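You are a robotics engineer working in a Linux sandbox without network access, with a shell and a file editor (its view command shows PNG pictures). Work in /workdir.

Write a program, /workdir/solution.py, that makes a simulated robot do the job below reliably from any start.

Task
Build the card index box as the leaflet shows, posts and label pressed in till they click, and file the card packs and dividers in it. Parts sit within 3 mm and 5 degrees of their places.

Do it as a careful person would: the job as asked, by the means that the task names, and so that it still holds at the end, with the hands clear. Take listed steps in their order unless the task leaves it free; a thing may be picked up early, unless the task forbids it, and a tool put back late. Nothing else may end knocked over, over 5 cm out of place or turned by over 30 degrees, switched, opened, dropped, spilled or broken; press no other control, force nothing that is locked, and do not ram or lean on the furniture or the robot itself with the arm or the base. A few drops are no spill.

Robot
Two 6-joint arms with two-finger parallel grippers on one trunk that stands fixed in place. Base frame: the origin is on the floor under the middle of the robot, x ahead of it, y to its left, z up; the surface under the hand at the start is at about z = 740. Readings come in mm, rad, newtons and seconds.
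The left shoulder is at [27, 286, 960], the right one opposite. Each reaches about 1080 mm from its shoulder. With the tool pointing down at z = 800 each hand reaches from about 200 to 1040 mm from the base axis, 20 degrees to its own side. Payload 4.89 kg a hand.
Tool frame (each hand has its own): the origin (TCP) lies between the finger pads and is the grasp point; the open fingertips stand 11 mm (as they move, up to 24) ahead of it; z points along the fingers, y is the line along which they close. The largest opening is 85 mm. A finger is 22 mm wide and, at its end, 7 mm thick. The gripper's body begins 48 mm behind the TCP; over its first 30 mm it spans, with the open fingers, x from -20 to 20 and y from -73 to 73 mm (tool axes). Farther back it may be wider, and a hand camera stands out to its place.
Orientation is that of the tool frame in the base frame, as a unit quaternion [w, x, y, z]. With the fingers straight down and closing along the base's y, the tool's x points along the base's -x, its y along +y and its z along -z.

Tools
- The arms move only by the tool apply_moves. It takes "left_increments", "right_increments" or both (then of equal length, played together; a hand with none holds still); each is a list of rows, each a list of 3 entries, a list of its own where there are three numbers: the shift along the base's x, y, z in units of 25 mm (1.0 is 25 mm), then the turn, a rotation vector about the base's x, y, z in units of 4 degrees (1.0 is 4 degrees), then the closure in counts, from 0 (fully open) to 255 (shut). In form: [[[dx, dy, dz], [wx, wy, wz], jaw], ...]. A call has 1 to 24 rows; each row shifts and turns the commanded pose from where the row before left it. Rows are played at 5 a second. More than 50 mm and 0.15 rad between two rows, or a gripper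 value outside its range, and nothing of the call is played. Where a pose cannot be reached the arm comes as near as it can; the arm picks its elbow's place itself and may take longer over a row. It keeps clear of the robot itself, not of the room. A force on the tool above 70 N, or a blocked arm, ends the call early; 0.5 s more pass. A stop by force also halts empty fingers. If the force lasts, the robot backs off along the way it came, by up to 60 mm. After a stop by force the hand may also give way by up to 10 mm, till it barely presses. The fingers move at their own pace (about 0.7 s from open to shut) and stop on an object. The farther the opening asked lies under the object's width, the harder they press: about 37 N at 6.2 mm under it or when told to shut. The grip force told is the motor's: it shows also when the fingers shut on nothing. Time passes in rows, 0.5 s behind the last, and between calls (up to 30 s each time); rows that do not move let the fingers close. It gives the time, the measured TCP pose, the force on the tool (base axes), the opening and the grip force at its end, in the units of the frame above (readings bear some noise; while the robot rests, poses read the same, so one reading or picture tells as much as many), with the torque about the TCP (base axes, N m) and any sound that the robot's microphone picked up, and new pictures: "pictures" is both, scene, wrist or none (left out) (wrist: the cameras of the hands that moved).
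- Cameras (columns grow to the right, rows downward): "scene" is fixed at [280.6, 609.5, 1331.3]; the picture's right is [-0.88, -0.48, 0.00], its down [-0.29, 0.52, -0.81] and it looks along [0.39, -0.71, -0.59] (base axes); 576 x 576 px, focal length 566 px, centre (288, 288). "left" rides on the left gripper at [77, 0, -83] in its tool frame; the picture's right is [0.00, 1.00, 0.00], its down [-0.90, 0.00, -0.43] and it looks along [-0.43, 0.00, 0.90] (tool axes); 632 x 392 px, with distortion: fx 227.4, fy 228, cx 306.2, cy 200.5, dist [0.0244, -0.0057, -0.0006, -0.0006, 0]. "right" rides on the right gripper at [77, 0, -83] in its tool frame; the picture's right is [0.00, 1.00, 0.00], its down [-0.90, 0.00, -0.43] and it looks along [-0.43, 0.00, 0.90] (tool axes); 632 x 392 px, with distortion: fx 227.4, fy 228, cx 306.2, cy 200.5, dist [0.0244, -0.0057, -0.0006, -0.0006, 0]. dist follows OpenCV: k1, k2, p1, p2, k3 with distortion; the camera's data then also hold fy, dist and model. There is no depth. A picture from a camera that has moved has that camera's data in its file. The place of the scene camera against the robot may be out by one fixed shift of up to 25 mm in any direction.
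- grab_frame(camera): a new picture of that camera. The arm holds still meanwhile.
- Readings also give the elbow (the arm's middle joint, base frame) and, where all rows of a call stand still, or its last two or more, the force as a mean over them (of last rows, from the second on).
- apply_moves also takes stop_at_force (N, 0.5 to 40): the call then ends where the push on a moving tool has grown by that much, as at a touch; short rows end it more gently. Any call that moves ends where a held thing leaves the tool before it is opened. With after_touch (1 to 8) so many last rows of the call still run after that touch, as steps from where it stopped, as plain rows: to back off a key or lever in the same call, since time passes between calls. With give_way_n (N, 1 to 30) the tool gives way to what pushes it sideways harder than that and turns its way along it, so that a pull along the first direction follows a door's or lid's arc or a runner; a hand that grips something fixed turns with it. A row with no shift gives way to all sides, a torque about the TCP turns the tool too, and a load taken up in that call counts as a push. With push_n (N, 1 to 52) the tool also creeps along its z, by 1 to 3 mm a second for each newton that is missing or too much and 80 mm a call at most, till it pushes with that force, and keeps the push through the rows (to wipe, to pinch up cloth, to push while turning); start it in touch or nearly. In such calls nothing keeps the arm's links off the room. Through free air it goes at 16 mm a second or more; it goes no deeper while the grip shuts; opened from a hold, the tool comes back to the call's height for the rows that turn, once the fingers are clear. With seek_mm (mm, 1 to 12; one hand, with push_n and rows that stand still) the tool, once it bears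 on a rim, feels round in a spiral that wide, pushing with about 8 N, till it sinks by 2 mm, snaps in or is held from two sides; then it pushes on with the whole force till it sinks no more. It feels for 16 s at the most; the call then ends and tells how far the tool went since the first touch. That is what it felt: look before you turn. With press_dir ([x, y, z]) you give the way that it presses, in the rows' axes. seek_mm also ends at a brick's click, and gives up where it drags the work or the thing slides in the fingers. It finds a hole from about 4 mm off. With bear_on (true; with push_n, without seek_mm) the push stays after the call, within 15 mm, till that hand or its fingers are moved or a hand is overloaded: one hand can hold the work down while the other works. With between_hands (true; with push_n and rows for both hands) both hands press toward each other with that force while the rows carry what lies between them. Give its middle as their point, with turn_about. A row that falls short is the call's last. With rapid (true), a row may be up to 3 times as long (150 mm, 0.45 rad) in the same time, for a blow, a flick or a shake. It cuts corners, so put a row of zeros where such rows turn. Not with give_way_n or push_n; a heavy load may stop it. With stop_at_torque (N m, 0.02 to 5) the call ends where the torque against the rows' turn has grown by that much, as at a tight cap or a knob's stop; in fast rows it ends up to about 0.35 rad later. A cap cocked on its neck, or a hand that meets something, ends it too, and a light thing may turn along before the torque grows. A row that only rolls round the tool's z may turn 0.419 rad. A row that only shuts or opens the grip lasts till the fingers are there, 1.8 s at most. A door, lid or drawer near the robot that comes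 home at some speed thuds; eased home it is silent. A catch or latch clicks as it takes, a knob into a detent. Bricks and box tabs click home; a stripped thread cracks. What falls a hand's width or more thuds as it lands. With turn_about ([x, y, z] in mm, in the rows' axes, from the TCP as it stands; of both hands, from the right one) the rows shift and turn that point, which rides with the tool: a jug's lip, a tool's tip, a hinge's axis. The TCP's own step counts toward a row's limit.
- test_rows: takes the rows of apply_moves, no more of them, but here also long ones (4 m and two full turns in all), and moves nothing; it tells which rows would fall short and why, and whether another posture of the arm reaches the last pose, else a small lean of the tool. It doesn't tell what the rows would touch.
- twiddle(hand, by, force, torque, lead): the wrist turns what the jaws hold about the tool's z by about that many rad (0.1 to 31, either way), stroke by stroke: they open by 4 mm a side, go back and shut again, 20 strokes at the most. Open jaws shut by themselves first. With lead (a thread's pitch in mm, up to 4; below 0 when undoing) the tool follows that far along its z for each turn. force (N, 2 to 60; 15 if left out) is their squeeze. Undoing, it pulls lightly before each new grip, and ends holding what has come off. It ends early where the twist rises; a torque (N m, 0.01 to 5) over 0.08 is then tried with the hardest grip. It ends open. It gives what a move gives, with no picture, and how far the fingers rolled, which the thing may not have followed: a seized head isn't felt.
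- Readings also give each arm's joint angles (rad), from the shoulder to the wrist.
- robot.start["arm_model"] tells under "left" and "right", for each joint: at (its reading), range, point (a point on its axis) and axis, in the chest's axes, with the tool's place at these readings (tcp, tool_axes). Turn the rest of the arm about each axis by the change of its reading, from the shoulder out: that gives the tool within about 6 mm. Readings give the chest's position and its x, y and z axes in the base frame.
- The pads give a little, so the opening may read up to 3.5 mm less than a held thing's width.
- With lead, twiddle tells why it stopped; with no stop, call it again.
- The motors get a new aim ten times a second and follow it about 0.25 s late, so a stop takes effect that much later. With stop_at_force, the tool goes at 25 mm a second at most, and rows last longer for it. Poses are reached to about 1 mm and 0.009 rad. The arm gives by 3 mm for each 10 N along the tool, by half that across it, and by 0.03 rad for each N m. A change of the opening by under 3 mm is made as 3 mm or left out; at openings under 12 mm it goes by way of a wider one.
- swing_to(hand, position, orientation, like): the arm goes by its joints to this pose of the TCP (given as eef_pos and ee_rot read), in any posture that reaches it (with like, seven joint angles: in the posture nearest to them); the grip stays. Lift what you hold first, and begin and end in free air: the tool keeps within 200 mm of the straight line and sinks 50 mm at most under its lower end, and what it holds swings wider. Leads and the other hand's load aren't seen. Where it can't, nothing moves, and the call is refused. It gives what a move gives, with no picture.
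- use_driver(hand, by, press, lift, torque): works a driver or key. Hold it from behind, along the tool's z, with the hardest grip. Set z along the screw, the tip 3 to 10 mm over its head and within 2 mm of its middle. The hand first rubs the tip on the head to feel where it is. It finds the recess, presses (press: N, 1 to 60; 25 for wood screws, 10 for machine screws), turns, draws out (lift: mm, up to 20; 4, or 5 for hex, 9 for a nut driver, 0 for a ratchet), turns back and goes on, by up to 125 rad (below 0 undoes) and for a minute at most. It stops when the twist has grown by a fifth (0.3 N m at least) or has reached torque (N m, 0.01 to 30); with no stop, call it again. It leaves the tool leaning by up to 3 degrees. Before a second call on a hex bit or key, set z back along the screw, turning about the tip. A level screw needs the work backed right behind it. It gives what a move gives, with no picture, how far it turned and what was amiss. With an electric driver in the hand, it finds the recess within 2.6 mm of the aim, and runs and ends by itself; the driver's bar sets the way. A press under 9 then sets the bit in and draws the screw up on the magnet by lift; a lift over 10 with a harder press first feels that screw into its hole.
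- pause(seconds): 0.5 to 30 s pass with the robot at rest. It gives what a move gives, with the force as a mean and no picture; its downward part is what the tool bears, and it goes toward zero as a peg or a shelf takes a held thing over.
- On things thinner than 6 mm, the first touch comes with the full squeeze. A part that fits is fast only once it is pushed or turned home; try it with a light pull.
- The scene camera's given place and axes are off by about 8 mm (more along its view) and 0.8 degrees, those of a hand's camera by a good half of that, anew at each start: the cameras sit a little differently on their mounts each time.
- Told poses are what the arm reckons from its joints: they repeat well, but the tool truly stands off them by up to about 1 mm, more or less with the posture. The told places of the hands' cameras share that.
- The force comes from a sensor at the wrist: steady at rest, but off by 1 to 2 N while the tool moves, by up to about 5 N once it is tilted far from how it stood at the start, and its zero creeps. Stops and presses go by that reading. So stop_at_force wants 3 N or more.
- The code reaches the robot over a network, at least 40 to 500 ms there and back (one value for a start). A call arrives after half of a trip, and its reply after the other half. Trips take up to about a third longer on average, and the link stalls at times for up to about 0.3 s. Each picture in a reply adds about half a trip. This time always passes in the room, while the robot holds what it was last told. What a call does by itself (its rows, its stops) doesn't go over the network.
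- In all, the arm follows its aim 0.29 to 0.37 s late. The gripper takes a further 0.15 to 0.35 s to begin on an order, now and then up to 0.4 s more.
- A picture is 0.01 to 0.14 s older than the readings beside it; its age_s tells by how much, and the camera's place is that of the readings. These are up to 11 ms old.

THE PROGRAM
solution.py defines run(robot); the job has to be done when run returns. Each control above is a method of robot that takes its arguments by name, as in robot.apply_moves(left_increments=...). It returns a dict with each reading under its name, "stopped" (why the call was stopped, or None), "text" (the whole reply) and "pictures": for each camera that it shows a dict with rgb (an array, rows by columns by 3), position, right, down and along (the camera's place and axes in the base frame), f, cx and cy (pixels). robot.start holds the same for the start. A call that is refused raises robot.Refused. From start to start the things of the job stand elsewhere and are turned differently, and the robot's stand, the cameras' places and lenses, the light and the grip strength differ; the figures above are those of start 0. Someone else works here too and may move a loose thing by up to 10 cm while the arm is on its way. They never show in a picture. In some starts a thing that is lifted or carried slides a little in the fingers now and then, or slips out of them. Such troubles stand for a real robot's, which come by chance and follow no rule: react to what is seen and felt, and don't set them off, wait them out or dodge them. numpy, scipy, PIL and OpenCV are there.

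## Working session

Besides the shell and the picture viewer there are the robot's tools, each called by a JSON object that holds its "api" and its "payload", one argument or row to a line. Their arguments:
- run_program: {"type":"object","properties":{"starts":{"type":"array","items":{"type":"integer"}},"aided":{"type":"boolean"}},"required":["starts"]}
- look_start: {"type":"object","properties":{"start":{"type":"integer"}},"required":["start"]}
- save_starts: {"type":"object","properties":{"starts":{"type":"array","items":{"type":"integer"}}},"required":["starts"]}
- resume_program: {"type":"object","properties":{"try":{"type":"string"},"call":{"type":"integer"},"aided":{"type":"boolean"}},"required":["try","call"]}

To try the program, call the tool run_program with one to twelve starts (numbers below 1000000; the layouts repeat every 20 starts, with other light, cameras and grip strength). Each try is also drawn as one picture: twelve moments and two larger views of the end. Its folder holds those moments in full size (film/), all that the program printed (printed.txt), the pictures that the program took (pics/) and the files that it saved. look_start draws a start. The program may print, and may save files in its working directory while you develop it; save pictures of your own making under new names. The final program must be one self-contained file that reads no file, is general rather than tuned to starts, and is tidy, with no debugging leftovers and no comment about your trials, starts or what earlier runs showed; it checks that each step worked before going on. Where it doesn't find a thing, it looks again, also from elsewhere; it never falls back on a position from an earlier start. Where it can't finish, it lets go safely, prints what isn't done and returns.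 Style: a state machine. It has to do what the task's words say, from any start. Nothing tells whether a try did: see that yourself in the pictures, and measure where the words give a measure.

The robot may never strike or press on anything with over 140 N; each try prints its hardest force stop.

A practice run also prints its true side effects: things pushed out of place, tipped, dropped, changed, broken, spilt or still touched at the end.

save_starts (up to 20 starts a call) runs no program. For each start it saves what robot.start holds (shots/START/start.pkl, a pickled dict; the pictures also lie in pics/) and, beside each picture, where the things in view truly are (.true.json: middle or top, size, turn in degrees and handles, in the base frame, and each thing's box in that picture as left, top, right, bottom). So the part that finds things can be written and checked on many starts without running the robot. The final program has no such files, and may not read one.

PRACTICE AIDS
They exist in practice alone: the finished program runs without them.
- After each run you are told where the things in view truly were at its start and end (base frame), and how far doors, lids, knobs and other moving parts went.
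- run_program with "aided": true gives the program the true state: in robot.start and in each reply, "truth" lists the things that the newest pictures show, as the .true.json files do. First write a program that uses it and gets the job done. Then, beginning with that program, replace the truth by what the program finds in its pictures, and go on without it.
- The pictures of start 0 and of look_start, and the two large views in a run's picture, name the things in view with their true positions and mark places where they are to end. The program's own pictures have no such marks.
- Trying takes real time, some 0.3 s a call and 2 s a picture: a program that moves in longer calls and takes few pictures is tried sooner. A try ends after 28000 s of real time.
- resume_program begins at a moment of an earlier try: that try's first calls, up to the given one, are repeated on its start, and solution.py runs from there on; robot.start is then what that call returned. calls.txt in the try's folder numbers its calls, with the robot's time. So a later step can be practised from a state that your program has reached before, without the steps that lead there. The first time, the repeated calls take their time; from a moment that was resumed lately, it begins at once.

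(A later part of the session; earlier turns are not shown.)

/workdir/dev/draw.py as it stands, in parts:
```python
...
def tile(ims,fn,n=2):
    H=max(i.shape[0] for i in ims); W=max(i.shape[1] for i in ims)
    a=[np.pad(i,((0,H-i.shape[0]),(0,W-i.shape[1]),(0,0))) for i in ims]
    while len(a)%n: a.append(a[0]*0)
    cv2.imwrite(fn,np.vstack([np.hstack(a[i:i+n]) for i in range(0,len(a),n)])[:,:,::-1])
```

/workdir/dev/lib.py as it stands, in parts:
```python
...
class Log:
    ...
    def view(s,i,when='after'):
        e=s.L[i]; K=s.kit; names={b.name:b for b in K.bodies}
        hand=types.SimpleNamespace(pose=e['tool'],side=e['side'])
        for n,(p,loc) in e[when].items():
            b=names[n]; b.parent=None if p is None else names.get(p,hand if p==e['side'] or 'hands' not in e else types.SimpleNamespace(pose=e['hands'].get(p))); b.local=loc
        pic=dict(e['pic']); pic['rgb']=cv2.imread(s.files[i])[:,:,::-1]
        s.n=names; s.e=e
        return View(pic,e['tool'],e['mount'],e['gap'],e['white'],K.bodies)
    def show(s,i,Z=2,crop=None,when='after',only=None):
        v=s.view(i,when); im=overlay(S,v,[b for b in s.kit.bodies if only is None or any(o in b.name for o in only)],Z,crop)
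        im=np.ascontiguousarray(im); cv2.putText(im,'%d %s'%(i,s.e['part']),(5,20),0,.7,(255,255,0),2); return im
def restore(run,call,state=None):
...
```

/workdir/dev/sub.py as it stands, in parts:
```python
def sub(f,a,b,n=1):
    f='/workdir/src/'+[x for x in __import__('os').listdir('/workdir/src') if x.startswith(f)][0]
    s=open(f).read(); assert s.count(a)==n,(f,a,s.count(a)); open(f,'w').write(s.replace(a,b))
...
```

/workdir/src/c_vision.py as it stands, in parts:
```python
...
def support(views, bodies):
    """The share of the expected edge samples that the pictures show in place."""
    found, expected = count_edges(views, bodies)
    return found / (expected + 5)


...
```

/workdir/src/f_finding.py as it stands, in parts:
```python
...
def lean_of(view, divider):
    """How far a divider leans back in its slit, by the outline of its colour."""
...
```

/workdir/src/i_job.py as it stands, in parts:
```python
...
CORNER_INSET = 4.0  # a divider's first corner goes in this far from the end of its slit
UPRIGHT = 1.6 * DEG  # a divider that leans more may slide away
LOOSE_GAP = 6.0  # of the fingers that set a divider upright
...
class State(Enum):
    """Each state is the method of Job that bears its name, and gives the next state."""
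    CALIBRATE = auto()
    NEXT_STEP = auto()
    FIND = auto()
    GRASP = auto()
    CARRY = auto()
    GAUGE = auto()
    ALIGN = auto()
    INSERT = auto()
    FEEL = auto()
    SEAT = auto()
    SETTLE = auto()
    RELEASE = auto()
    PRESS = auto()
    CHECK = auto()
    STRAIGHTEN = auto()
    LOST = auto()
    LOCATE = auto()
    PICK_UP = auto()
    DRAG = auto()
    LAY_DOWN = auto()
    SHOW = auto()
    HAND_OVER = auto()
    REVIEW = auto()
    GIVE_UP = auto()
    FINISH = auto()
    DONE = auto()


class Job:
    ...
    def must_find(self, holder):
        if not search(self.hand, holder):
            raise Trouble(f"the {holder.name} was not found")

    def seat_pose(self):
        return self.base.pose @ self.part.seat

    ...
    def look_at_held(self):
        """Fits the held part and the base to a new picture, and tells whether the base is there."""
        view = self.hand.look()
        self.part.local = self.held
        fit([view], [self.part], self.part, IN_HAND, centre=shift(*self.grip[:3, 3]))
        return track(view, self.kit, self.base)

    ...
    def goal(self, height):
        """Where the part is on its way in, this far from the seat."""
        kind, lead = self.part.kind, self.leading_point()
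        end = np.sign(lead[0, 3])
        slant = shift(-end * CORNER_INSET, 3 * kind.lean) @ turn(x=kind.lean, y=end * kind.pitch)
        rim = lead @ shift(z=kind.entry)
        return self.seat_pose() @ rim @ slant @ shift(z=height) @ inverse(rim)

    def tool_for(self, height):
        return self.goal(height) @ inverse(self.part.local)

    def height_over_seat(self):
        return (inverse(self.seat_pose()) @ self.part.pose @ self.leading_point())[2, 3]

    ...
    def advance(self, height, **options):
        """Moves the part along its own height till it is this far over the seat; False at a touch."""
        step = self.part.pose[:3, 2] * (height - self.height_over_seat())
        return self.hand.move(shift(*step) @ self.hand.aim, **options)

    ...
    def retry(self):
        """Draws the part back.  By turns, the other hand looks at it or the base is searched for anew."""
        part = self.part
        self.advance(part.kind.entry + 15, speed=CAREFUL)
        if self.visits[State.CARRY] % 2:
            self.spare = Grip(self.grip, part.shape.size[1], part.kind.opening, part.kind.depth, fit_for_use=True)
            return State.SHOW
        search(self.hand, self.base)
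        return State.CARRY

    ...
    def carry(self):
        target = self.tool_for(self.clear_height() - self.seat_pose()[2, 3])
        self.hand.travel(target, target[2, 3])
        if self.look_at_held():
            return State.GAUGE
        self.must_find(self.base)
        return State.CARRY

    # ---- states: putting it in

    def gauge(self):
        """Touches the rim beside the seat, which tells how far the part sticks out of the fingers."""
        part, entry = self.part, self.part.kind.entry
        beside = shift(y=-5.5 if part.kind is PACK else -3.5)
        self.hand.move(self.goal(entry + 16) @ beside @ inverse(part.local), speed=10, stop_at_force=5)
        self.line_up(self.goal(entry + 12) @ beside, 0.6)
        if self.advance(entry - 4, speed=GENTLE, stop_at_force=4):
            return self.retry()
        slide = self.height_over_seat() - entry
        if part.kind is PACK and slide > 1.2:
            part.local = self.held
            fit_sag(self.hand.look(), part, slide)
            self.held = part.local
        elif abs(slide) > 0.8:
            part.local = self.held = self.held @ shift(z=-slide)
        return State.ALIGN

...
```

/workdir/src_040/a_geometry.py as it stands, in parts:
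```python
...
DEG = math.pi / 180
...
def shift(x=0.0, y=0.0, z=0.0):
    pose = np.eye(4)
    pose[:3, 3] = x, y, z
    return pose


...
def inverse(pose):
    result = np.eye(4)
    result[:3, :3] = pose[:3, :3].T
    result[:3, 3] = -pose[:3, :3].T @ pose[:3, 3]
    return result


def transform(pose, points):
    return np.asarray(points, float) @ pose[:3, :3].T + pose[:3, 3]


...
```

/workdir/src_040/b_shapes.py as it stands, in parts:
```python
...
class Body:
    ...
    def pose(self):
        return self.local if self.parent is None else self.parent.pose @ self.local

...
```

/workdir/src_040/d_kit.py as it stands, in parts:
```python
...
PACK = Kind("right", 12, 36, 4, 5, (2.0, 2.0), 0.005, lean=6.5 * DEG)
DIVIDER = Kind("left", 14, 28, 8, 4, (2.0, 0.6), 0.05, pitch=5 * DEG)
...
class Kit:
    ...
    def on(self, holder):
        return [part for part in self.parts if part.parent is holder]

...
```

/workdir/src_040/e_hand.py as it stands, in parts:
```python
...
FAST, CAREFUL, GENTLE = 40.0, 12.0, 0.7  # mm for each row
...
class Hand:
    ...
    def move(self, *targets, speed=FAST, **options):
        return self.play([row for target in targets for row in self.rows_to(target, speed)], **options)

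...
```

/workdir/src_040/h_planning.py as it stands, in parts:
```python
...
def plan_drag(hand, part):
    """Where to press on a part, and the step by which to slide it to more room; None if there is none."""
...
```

View /workdir/pics/a.png

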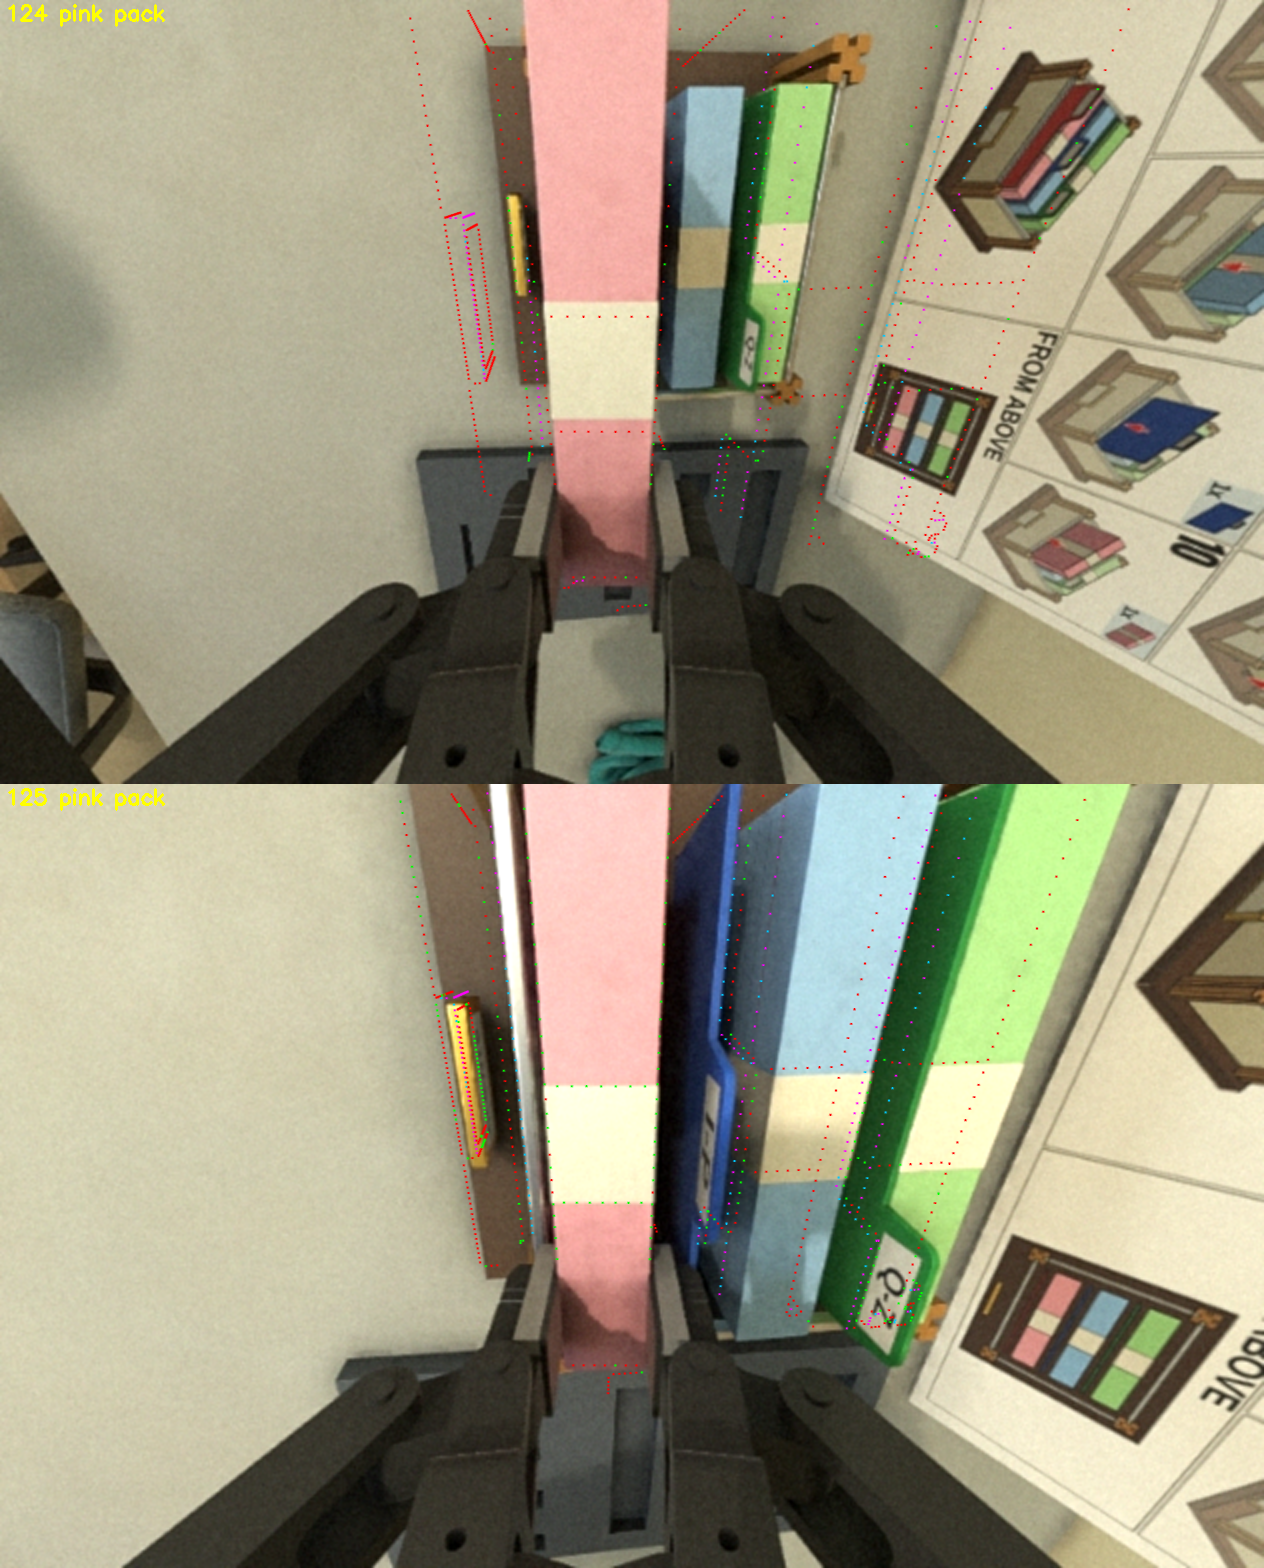

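```bash
cd /workdir/dev; python3 - <<'E'
from lib import *
g=Log('041_start216'); print(len(g.files),len(g.L)); print([f.split('/')[-1] for f in g.files[:4]],[e['call'] for e in g.L[:4]])
g.files=g.files[len(g.files)-len(g.L):]
ims=[g.show(i,2) for i in (124,125)]
tile(ims,'/workdir/pics/a.png',1)
E
tail -50 ../runs/041_start216/printed.txt
```

```text
153 152
['347_left.png', '360_left.png', '362_left.png', '364_left.png'] [311, 313, 315, 317]
Cannot go on: too many attempts at the left panel.
GAVE UP left panel outside
cpu 357 s, 1300 calls, 152 looks
Traceback (most recent call last):
  File "solution.py", line 2096, in run
    _DEV(job) if '_DEV' in globals() else job.run()
                                          ~~~~~~~^^
  File "solution.py", line 1534, in run
    state = getattr(self, state.name.lower())()
  File "solution.py", line 2150, in _carry
    if part.name in _DROPPED or not any(w in part.name for w in DROP): return _carry0(job)
                                                                              ~~~~~~~^^^^^
  File "solution.py", line 2058, in g
    r = f(self)
  File "solution.py", line 1735, in carry
    self.hand.travel(target, target[2, 3])
    ~~~~~~~~~~~~~~~~^^^^^^^^^^^^^^^^^^^^^^
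  File "solution.py", line 867, in travel
    if not self.move(*way, target):
           ~~~~~~~~~^^^^^^^^^^^^^^
  File "solution.py", line 849, in move
    return self.play([row for target in targets for row in self.rows_to(target, speed)], **options)
           ~~~~~~~~~^^^^^^^^^^^^^^^^^^^^^^^^^^^^^^^^^^^^^^^^^^^^^^^^^^^^^^^^^^^^^^^^^^^^^^^^^^^^^^^
  File "solution.py", line 837, in play
    self.take(self.robot.apply_moves(**{f"{self.side}_increments": rows[first:first + 24]}, **options))
              ~~~~~~~~~~~~~~~~~~~~~~^^^^^^^^^^^^^^^^^^^^^^^^^^^^^^^^^^^^^^^^^^^^^^^^^^^^^^^^^^^^^^^^^^
  File "solution.py", line 2043, in g
    if _N[0] >= _CAP: raise RuntimeError('development cap on calls')
                      ^^^^^^^^^^^^^^^^^^^^^^^^^^^^^^^^^^^^^^^^^^^^^^
RuntimeError: development cap on calls
```

View /workdir/pics/a.png

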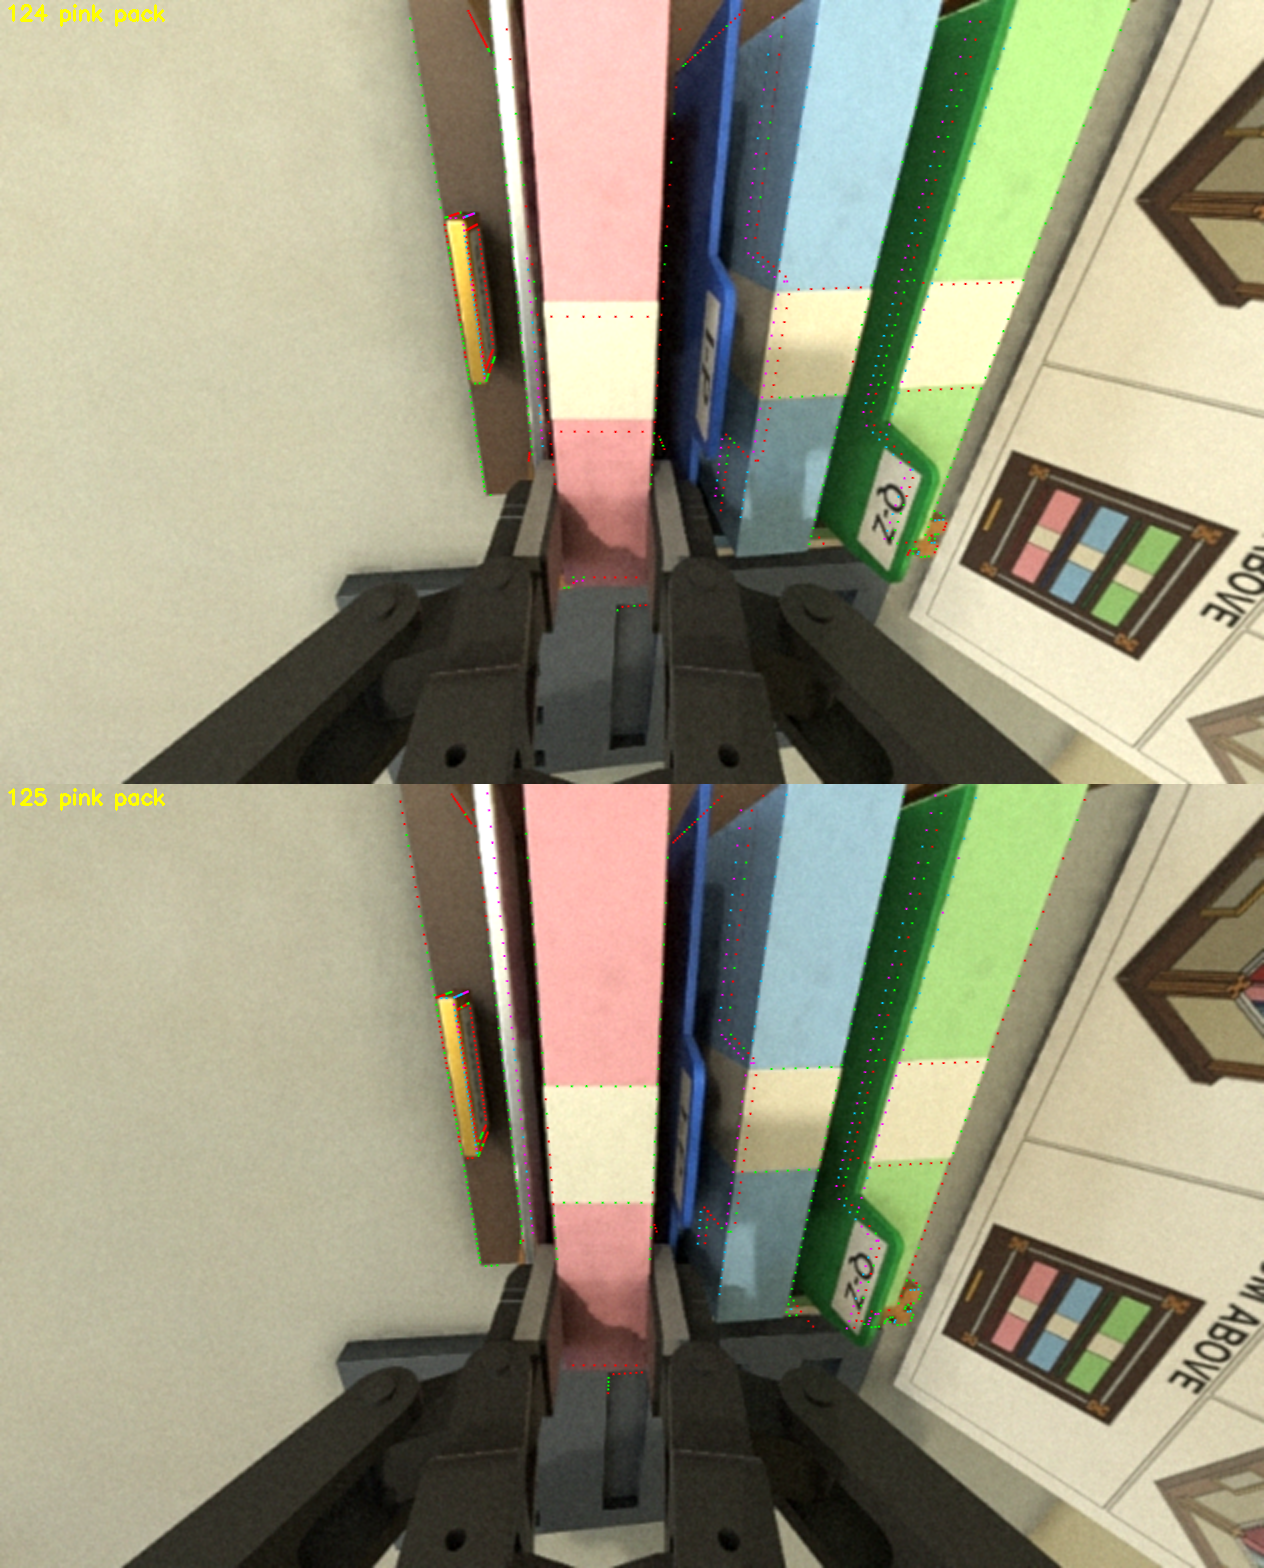

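```bash
cd /workdir/dev; grep -n "lean \|^STRAIGHTEN\|^CHECK\|^LOST\|^NEXT" ../runs/041_start216/trace.txt | sed -n '1,200p' | awk -F: '$1>800 && $1<1140' ; python3 - <<'E'
from lib import *
g=Log('041_start216'); g.files=g.files[len(g.files)-len(g.L):]
for i in range(108,136):
    v=g.view(i); 
    d=g.n['blue divider']
    if d.parent is g.kit.base and g.e['state'] in ('carry','gauge','align','check','straighten'):
        l=lean_of(v,d); print(i,g.e['state'],g.e['part'],'blue %.1f sup %.2f'%(l/DEG,support([v],[d])), 'green %.1f'%(lean_of(v,g.n['green divider'])/DEG))
E
```

```text
853:LOST blue pack @713
938:CHECK blue pack @757
947:NEXT_STEP blue pack @759
965:LOST blue divider @768
1054:CHECK blue divider @813
1060:    lean blue divider -6.00 sup 0.76 
1062:NEXT_STEP blue divider @815
1080:LOST pink pack @824
114 check blue divider blue -6.0 sup 0.76 green 3.7
123 carry pink pack blue -1.0 sup 0.66 green 3.7
124 gauge pink pack blue -5.8 sup 0.53 green 4.2
125 align pink pack blue -5.8 sup 0.53 green 4.0
127 carry pink pack blue 3.7 sup 0.35 green 4.2
128 align pink pack blue -5.8 sup 0.80 green 4.0
132 carry pink pack blue -3.2 sup 0.55 green 4.2
133 gauge pink pack blue -5.5 sup 0.76 green 4.5
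134 align pink pack blue -5.8 sup 0.82 green 4.0
```

```bash
cd /workdir/dev; cat t24.py; python3 t24.py '03[0-7]*' 2>&1 | tail -60; cat inj.py | head -80; cat m.py
```

```text
import glob,re,collections
for d in sorted(glob.glob('/workdir/runs/0[12-3]*_start*')):
    try: t=open(d+'/trace.txt').read().split('\n')
    except: continue
    cur=''; seq=collections.OrderedDict()
    for l in t:
        if l and l[0]!=' ': cur=l
        m=re.match(r'\s+lean (\w+) divider (\S+)',l)
        if m and cur.startswith('STRAIGHTEN'): seq.setdefault(m[1],[]).append(float(m[2]))
    if seq: print(d.split('/')[-1],' | '.join(k[0]+' '+' '.join('%g'%round(x) for x in v) for k,v in seq.items()))
019_start11 g 6 1 1 6 6 1 1 2 2 1 1 6 6 6 6 6 6
019_start19 g 2 2 2 6 6 2 1 6 6 6 6 6 6 6 6 1 1
020_start19 g 1
024_start100 g -5 4 0 -1 | b 2 3 1 | r -2 4 4 1 1
024_start103 g -6 -6 -6 4 4 4 5 1 1 | b 4 1 1 | r 4 4 4 1
024_start107 g -6 1 1 | b 4 0 1 | r -6 4 4 4 -6 1
030_start12 r -6 1
031_start114 g -6 4 4 -6 1 1 | b 4 4 -6 4 4 -6 4 -6 1 2 | r 5 4 0
031_start13 g -6 4 4 1 -2 4 -4 -4 -4 4 4 4 -4 4 0 0 | b -6 -6 -6 1 0 0 | r -2 4 4 -6 -6 -6 -6 4 4 4 4 -6 4 -6 -6 -6 4 4 2
031_start15 g -3 0
036_start13 g 0 4 0 | b -2 0 4 0 0 | r -6 0 0 0
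036_start15 g 6 4 0 2 0 | b -6 4 0 4 2 -5 0 1 1 | r 1 -6 0 0
036_start2 g 4 2 0 1 | b 1 4 0 | r 4 0 0
037_start200 g 4 -6 0 2 0 | b -6 0 4 -4 4 4 0 0 | r -6 -6 0 0 0
037_start203 g -6 0 5 0 0 | b -6 0 4 1 -4 0 | r -7 2 -7 -7 -6 -7 0 0 0 0
037_start207 g 4 0 4 0 | b -6 0 4 0 0 0 | r 4 0 2 -6 0 0
037_start209 g -6 0 4 -3 0 -4 0 -4 0 -4 0 -5 1 1 | b 4 0 0 0 0 0 0 0 | r 0 4 4 1 -6 0 -6 0 -6 4 -6 0 -6 0
037_start212 g 4 4 -6 0 4 1 | b 4 0 4 -1 -1 | r -6 0 0 -1
037_start216 g 2 0 4 -1 | b -6 0 4 -1 -1 | r -6 0 0 0


# injected drops
_carry0 = Job.carry
def _carry(job):
    part, h = job.part, job.hand
    if part.name in _DROPPED or not any(w in part.name for w in DROP): return _carry0(job)
    _DROPPED.append(part.name)
    rng = np.random.default_rng(int(job.robot.start['right_eef_pos'][0] * 10) + int(job.robot.start['pictures']['left']['f'] * 100) + job.kit.parts.index(part) + 100 * SEED)
    target = job.tool_for(job.clear_height() - job.seat_pose()[2, 3])
    start = shift(z=target[2, 3] - h.aim[2, 3]) @ h.aim
    raw = rng.uniform(*SHARE); share = float(np.clip(raw, 0, 1))
    mid = start @ from_vector(to_vector(inverse(start) @ target) * share)
    mid[:3, 3] = start[:3, 3] + (target[:3, 3] - start[:3, 3]) * share
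    if raw < 0:
        h.move(shift(z=(start[2, 3] - h.aim[2, 3]) * max(0, 1 + raw / 0.3)) @ h.aim)
    elif raw > 1:
        h.move(start, mid); job.look_at_held()
        low = job.goal(part.kind.entry + 16) @ shift(y=-5.5 if part.kind is PACK else -3.5) @ inverse(part.local)
        h.move(h.aim @ from_vector(to_vector(inverse(h.aim) @ low) * min(1, (raw - 1) / 0.3)), speed=10)
    else:
        rows = h.rows_to(start, FAST) + h.rows_to(mid, FAST); h.holding = 0.0; h.set_opening(part.shape.size[1] + 14)
        rows[-1] = [*rows[-1][:2], h.jaw]; rows[-2] = [*rows[-2][:2], h.jaw]; h.play(rows)
    h.open_to(part.shape.size[1] + 14); share = raw
    _p('    dropped share %.2f' % share)
    raise Slipped
Job.carry = _carry
SHARE = (-0.1, 1.0); SEED = 0
_next0 = Job.next_step
def _next(job):
    for p in job.kit.parts:
        if any(w in p.name for w in SKIP): p.done = True
    return _next0(job)
Job.next_step = _next
SKIP = ()

_give0 = Job.give_up
def _give(job):
    _give0(job); p = job.part; p.done = True; job.visits.clear()
    inside = p.known and np.all(np.abs(transform(inverse(job.base.pose), transform(p.pose, p.shape.middle))[:2]) < 100)
    print('GAVE UP', p.name, 'inside' if inside else 'outside')
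    return State.FINISH if inside else State.NEXT_STEP
Job.give_up = _give
_str0 = Job.straighten
Job.straighten = lambda job: State.NEXT_STEP if NOSTRAIGHT else _str0(job)
_rev0 = Job.review
Job.review = lambda job: State.FINISH if NOSTRAIGHT else _rev0(job)
NOSTRAIGHT = True
_RESUME=('040_start216', 299); _CAP=1300; DROP=('pack','divider','panel'); SHARE=(-0.2,0.4); SEED=3
```

```bash
cd /workdir/dev; cat sub.py; python3 - <<'E'
from sub import *
sub('i_','''    CARRY = auto()
    GAUGE = auto()''','''    CARRY = auto()
    MAKE_ROOM = auto()
    GAUGE = auto()''')
sub('i_','''        if self.look_at_held():
            return State.GAUGE
        self.must_find(self.base)
        return State.CARRY

    # ---- states: putting it in
''','''        if not self.look_at_held():
            self.must_find(self.base)
            return State.CARRY
        behind = [part for part in self.kit.on(self.base) if part.kind is DIVIDER]
        return State.MAKE_ROOM if self.part.kind is PACK and behind else State.GAUGE

    # ---- states: putting it in

    def make_room(self):
        """The pack's foot tips the divider behind it back, out of the way of the fingers."""
        start = self.tool_for(TIPPING_HEIGHT)
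        if not self.hand.move(start, speed=10, stop_at_force=5):
            return self.retry()
        self.hand.move(shift(*self.seat_pose()[:3, 1] * TIPPING_STROKE) @ start, speed=2, stop_at_force=3)
        return State.GAUGE
''')
sub('i_','''        self.hand.move(self.goal(entry + 16) @ beside @ inverse(part.local), speed=10, stop_at_force=5)
''','''        if not self.hand.move(self.goal(entry + 16) @ beside @ inverse(part.local), speed=10, stop_at_force=5):
            return self.retry()
''')
sub('i_','''        self.advance(part.kind.entry + 15, speed=CAREFUL)
''','''        self.advance(max(self.height_over_seat(), part.kind.entry) + 15, speed=CAREFUL)
''')
sub('i_','''UPRIGHT = 1.6''','''TIPPING_HEIGHT, TIPPING_STROKE = 60.0, 14.5  # of a pack's foot that tips a divider back
UPRIGHT = 1.6''')
E
grep -h -A1 "^GAUGE" ../runs/0[23]*/trace.txt ../runs/04*/trace.txt | grep -c "#" ; grep -A1 "^GAUGE" ../runs/0[23]*/trace.txt ../runs/04*/trace.txt | grep "#" | grep stopped | cut -c1-200 | head -20; grep -n "^DRAG" ../runs/0*/trace.txt | cut -c1-100
```

```text
def sub(f,a,b,n=1):
    f='/workdir/src/'+[x for x in __import__('os').listdir('/workdir/src') if x.startswith(f)][0]
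    s=open(f).read(); assert s.count(a)==n,(f,a,s.count(a)); open(f,'w').write(s.replace(a,b))
def between(f,a,b,new):
    f='/workdir/src/'+[x for x in __import__('os').listdir('/workdir/src') if x.startswith(f)][0]
    s=open(f).read(); assert s.count(a)==1,(a,s.count(a)); i=s.index(a); j=s.index(b,i+1); open(f,'w').write(s[:i]+new+s[j:])
378
../runs/024_start114/trace.txt-   #203 t539 r 14 {'stop_at_force': 5} [666.9 -80.6 909.7] e [ 1.68 -1.13 67.52] F [-0.2  0.   0.4] T [ 0.01 -0.03  0.01] gap 0.0 24.9 stopped in row 7 (right hand): the
../runs/031_start15/trace.txt-   #535 t1149 r 10 {'stop_at_force': 5} [665.1   8.4 862.8] e [0.54 1.1  0.34] F [0.5 0.  1. ] T [0.03 0.08 0.01] gap 0.0 26.5 stopped in row 10 (right hand): the held th
../runs/036_start13/trace.txt:974:DRAG blue divider @388
../runs/038_start216/trace.txt:187:DRAG green divider @372
../runs/039_start216/trace.txt:341:DRAG blue pack @446
../runs/039_start216/trace.txt:372:DRAG blue pack @461
../runs/040_start216/trace.txt:266:DRAG left panel @299
../runs/040_start216/trace.txt:332:DRAG left panel @334
../runs/040_start216/trace.txt:363:DRAG left panel @349
../runs/040_start216/trace.txt:394:DRAG left panel @364
../runs/040_start216/trace.txt:425:DRAG left panel @379
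../runs/040_start216/trace.txt:456:DRAG left panel @394
../runs/040_start216/trace.txt:487:DRAG left panel @409
../runs/040_start216/trace.txt:518:DRAG left panel @424
../runs/040_start216/trace.txt:549:DRAG left panel @439
../runs/040_start216/trace.txt:580:DRAG left panel @454
../runs/040_start216/trace.txt:611:DRAG left panel @469
../runs/040_start216/trace.txt:642:DRAG left panel @484
../runs/040_start216/trace.txt:673:DRAG left panel @499
../runs/040_start216/trace.txt:955:DRAG green divider @633
../runs/041_start216/trace.txt:4:DRAG left panel @299
../runs/041_start216/trace.txt:38:DRAG left panel @317
../runs/041_start216/trace.txt:69:DRAG left panel @332
../runs/041_start216/trace.txt:100:DRAG left panel @347
../runs/041_start216/trace.txt:131:DRAG left panel @362
../runs/041_start216/trace.txt:162:DRAG left panel @377
../runs/041_start216/trace.txt:193:DRAG left panel @392
../runs/041_start216/trace.txt:224:DRAG left panel @407
../runs/041_start216/trace.txt:255:DRAG left panel @422
../runs/041_start216/trace.txt:286:DRAG left panel @437
../runs/041_start216/trace.txt:317:DRAG left panel @452
../runs/041_start216/trace.txt:348:DRAG left panel @467
../runs/041_start216/trace.txt:379:DRAG left panel @482
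../runs/041_start216/trace.txt:410:DRAG left panel @497
```

```bash
cd /workdir/dev; cat > t40.py <<'E'
from lib import *
CASES=[('036_start13',388),('038_start216',372),('039_start216',446),('039_start216',461),('040_start216',299),('040_start216',334),('040_start216',633),('041_start216',317),('041_start216',497)]
if __name__=='__main__':
  for run,c in CASES:
    K,a,b,p,d=restore(run,c,'drag')
    mid=transform(p.pose,p.shape.middle); z=transform(p.pose,p.shape.points)[:,2]
    print(run,c,p.name,'mid',mid,'z %.0f..%.0f'%(z.min(),z.max()),'up',p.pose[2,:3])
    for h in K.holders:
        T=inverse(h.pose)@p.pose; m=transform(T,p.shape.middle)
        if np.abs(m[:2]).max()<230: print('    in',h.name,m,'xaxis',T[:3,0],[q.name for q in K.on(h)])
    t=time.time(); r=plan_drag(a,p); print('    plan',r and (r[0][:3,3],r[1][:2,3]),'%.1fs'%(time.time()-t))
E
python3 t40.py; sed -n 1,70p ../runs/041_start216/trace.txt | grep -v "fit " | cut -c1-190
```

```text
036_start13 388 blue divider mid [730.29 205.25 758.88] z 758..760 up [ 0. -1.  0.]
    in panel rack [  0.14 125.8   18.87] xaxis [ 1. -0.  0.] ['red divider']
    plan (array([730.29, 205.25, 783.99]), array([-41.41, 154.55])) 0.8s
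038_start216 372 green divider mid [801.64  60.7  753.7 ] z 739..769 up [ 0.06  0.96 -0.26]
    in base [-37.95 139.97  13.73] xaxis [ 1.   -0.    0.06] ['post 1', 'post 2', 'post 3', 'post 4', 'label holder', 'back panel', 'front panel', 'left panel', 'right panel', 'green pack']
    in panel rack [194.22 147.59  13.75] xaxis [1.   0.03 0.06] ['blue divider', 'red divider']
    plan None 0.7s
039_start216 446 blue pack mid [676.94  20.25 793.24] z 752..834 up [-0.02 -0.36  0.93]
    in base [-2.26 11.36 53.24] xaxis [ 1.   -0.   -0.02] ['post 1', 'post 2', 'post 3', 'post 4', 'label holder', 'back panel', 'front panel', 'left panel', 'right panel', 'green pack', 'green divider']
    plan (array([689.45,  51.69, 853.51]), array([-19.32,  -5.18])) 0.8s
039_start216 461 blue pack mid [679.16  17.44 791.14] z 752..831 up [ 0.   -0.36  0.93]
    in base [ 0.61 13.57 51.16] xaxis [ 1. -0.  0.] ['post 1', 'post 2', 'post 3', 'post 4', 'label holder', 'back panel', 'front panel', 'left panel', 'right panel', 'green pack', 'green divider']
    plan None 0.7s
040_start216 299 left panel mid [611.52 244.8  758.96] z 757..760 up [ 0. -1.  0.]
    in base [-228.89  -44.74   19.03] xaxis [0.99 0.11 0.  ] ['post 1', 'post 2', 'post 3', 'post 4', 'label holder', 'back panel', 'front panel']
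    in panel rack [  9.97 -42.6   19.  ] xaxis [ 0.99  0.15 -0.  ] ['right panel', 'green divider', 'blue divider', 'red divider']
    plan (array([611.52, 244.8 , 784.57]), array([-160.,    0.])) 0.7s
040_start216 334 left panel mid [490.65 245.38 752.51] z 739..766 up [ 0.01 -0.92  0.39]
    in panel rack [   9.39 -162.97   12.54] xaxis [1.   0.04 0.01] ['right panel', 'green divider', 'blue divider', 'red divider']
    plan (array([490.06, 245.38, 778.  ]), array([-34.64,  20.  ])) 0.7s
040_start216 633 green divider mid [756.92 253.87 790.75] z 742..825 up [-0.02  0.58 -0.81]
    in panel rack [  1.13 102.74  50.78] xaxis [-1.   -0.   -0.02] ['blue divider', 'red divider']
    plan (array([733.53, 286.08, 846.85]), array([ 41.41, 154.55])) 0.7s
041_start216 317 left panel mid [486.76 245.44 750.81] z 739..763 up [ 0.   -0.93  0.37]
    in panel rack [   9.18 -166.44   10.84] xaxis [1. 0. 0.] ['right panel', 'green divider', 'blue divider', 'red divider']
    plan (array([486.21, 245.44, 776.31]), array([-28.98,   7.76])) 0.7s
041_start216 497 left panel mid [483.61 248.07 750.17] z 739..761 up [ 0.   -0.94  0.33]
    in panel rack [   6.89 -169.58   10.21] xaxis [ 1. -0.  0.] ['right panel', 'green divider', 'blue divider', 'red divider']
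    plan (array([483.11, 248.08, 775.7 ]), array([-25.98,  15.  ])) 0.8s
CALIBRATE  @0
PICK_UP left panel @299
    plan none
DRAG left panel @299
   #300 t700 l 10  [611.9 244.1 889.3] e [ 0.38 -0.7  -0.7 ] F [-1.  -0.9  0. ] T [ 0.12 -0.1   0.03] gap 16.3 0.1  
   #301 t704 l 8 {'stop_at_force': 6} [611.6 244.  799.4] e [ 0.08 -0.8  -0.17] F [-1.1 -0.5  0.6] T [ 0.06 -0.12  0.03] gap 16.3 0.0  
   #302 t707 l 13 {'stop_at_force': 4} [611.8 244.  784.4] e [ 0.28 -0.8   9.83] F [-1.2 -0.6  0.7] T [ 0.09 -0.14  0.05] gap 16.3 0.1 stopped in row 10 (left hand): touch; the commanded pos
   #303 t713 l 24 {'push_n': 8, 'stop_at_force': 16} [577.  244.2 784.6] e [125.2   0.2   0.2] F [ 1.2 -0.8  7. ] T [ 0.18 -0.16  0.03] gap 16.3 0.6  
   #304 t719 l 24 {'push_n': 8, 'stop_at_force': 16} [529.6 244.3 784.7] e [-47.4   0.1   0.1] F [ 2.4 -1.   6.1] T [ 0.12 -0.13  0.03] gap 16.3 0.3  
   #305 t724 l 24 {'push_n': 8, 'stop_at_force': 16} [479.5 243.8 777.9] e [-50.1  -0.5  -6.8] F [-0.4 -1.1  3.2] T [ 0.1  -0.15  0.02] gap 16.3 0.1  
   #306 t728 l 14 {'push_n': 8, 'stop_at_force': 16} [451.3 244.4 767.1] e [-28.2   0.6 -10.8] F [-0.5 -1.6  1.3] T [ 0.19 -0.1   0.02] gap 16.3 0.0  
LOST left panel @306
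   #307 t730 r 5  [ 600.  -418.8 1170.9] e [0.  1.2 0.9] F [-0.6  0.3 -0.3] T [-0.04 -0.08 -0.01] gap 85.2 0.0  
   #308 t732 l 5  [451.1 244.4 816.6] e [-0.3  0.  -0.5] F [-0.9 -0.7 -0.8] T [ 0.09 -0.1   0.01] gap 16.3 0.0  
   #309 t733 r 2  [ 599.9 -418.8 1120.7] e [-0.1  1.2  0.7] F [-0.2 -0.3  0.7] T [ 0.04 -0.01  0.02] gap 85.2 0.1  
LOCATE left panel @309
   #310 t736 l 8  [483.8 241.5 958.2] e [ 0.41  0.17 -0.29] F [ 0.1 -0.6  0.8] T [0.07 0.03 0.  ] gap 84.7 0.1  
   #311 t737 l 1  [483.6 241.5 958.3] e [ 0.21  0.17 -0.19] F [-0.1 -0.6  0.8] T [ 0.07 -0.01  0.  ] gap 84.7 0.1  
    look 0
   #312 t739 l 4  [404.3 241.2 967.2] e [-0.3  -0.13  0.37] F [-1.4 -0.3 -1.2] T [ 0.05 -0.18  0.06] gap 85.2 0.0  
   #313 t740 l 1  [404.8 241.1 967. ] e [ 0.2  -0.23  0.17] F [-1.8 -0.9 -1. ] T [ 0.13 -0.24  0.06] gap 85.2 0.1  
    look 1
   #314 t742 l 4  [449.1 159.1 949.6] e [0.13 0.37 0.5 ] F [ 0.2 -0.2  0. ] T [0.03 0.05 0.04] gap 85.2 0.1  
   #315 t744 l 1  [449.2 158.9 949.4] e [0.23 0.17 0.3 ] F [ 0.1 -0.5  0.2] T [0.05 0.03 0.02] gap 85.2 0.1  
    look 2
   #316 t747 l 7  [449.4 322.4 947.7] e [ 0.35 -1.34 -0.52] F [-1.7 -0.5 -0.1] T [ 0.04 -0.2   0.14] gap 84.7 0.0  
   #317 t748 l 1  [449.4 322.6 947.9] e [ 0.35 -1.14 -0.32] F [-1.6 -1.  -0.4] T [ 0.1  -0.18  0.12] gap 85.2 0.0  
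    look 3
    located (array([486.76, 245.44, 750.81]), array([ 0.  ,  0.93, -0.37]), 'sup 0.97')
PICK_UP left panel @317
    plan none
DRAG left panel @317
   #318 t761 l 10  [486.5 245.6 890.7] e [0.29 0.16 0.7 ] F [-0.5 -0.3 -0.3] T [ 0.03 -0.05  0.03] gap 16.3 0.0  
   #319 t766 l 9 {'stop_at_force': 6} [486.2 245.8 791.4] e [-0.01  0.36  0.09] F [-1.3 -0.8  0.2] T [ 0.09 -0.16  0.04] gap 16.3 0.1  
   #320 t768 l 13 {'stop_at_force': 4} [486.3 245.8 780.1] e [ 0.09  0.36 13.79] F [-0.4 -0.7  0.9] T [ 0.09 -0.04  0.02] gap 16.3 0.0 stopped in row 9 (left hand): touch; the commanded pose
   #321 t773 l 21 {'push_n': 8, 'stop_at_force': 16} [458.  252.9 769.9] e [  0.68  -0.66 -10.2 ] F [-0.7 -0.4  3.2] T [-0.01 -0.19  0.01] gap 16.3 0.0  
LOST left panel @321
   #322 t775 r 5  [ 599.6 -418.9 1171.3] e [-0.4  1.1  1.3] F [ 0.   0.4 -0.2] T [-0.05  0.   -0.02] gap 85.2 0.0  
   #323 t777 l 5  [457.1 254.2 819.2] e [-0.7  0.9 -0.7] F [-0.6 -0.4 -0.8] T [ 0.06 -0.06  0.03] gap 16.3 0.0  
   #324 t779 r 2  [ 599.7 -418.9 1120.8] e [-0.3  1.1  0.8] F [0.  0.3 0.4] T [-0.03  0.01  0.02] gap 85.2 0.0  
LOCATE left panel @324
   #325 t781 l 8  [492.4 254.  957.2] e [-0.19  0.3  -1.29] F [ 0.1 -0.2  0.8] T [0.02 0.01 0.  ] gap 85.2 0.1  
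   #326 t782 l 1  [492.4 254.  957.3] e [-0.19  0.3  -1.19] F [ 0.2 -0.7  1. ] T [0.09 0.01 0.  ] gap 85.2 0.1  
    look 4
   #327 t784 l 4  [414.8 253.7 967.6] e [ 0.99 -0.    0.77] F [-1.1 -0.9 -1.1] T [ 0.14 -0.15  0.07] gap 85.2 0.1  
   #328 t785 l 1  [415.  253.7 967.5] e [ 1.19 -0.    0.67] F [-1.2 -1.1 -0.9] T [ 0.14 -0.16  0.06] gap 85.2 0.0  
    look 5
   #329 t787 l 4  [457.9 170.9 949.2] e [-0.28 -0.2   0.1 ] F [ 0.  -0.6  1.1] T [-0.02  0.02  0.01] gap 85.2 0.2  
   #330 t788 l 1  [458.  171.1 949.3] e [-0.18 -0.    0.2 ] F [ 0.1 -0.7  0.9] T [0.01 0.04 0.02] gap 85.2 0.1  
    look 6
   #331 t791 l 7  [458.2 336.8 947.7] e [-0.06  0.69 -0.52] F [-1.1 -0.8  0. ] T [ 0.09 -0.12  0.1 ] gap 85.2 0.0  
   #332 t792 l 1  [458.8 336.9 947.7] e [ 0.54  0.79 -0.52] F [-1.9 -1.1 -0.4] T [ 0.11 -0.22  0.15] gap 85.2 0.0  
    look 7
    located (array([486.63, 245.56, 750.82]), array([-0.  , -0.93, -0.36]), 'sup 0.97')
PICK_UP left panel @332
    plan none
DRAG left panel @332
   #333 t804 l 10  [485.7 245.3 890.5] e [-0.39 -0.27  0.5 ] F [-0.9 -0.7  0.5] T [ 0.08 -0.11  0.03] gap 15.6 0.1  
```

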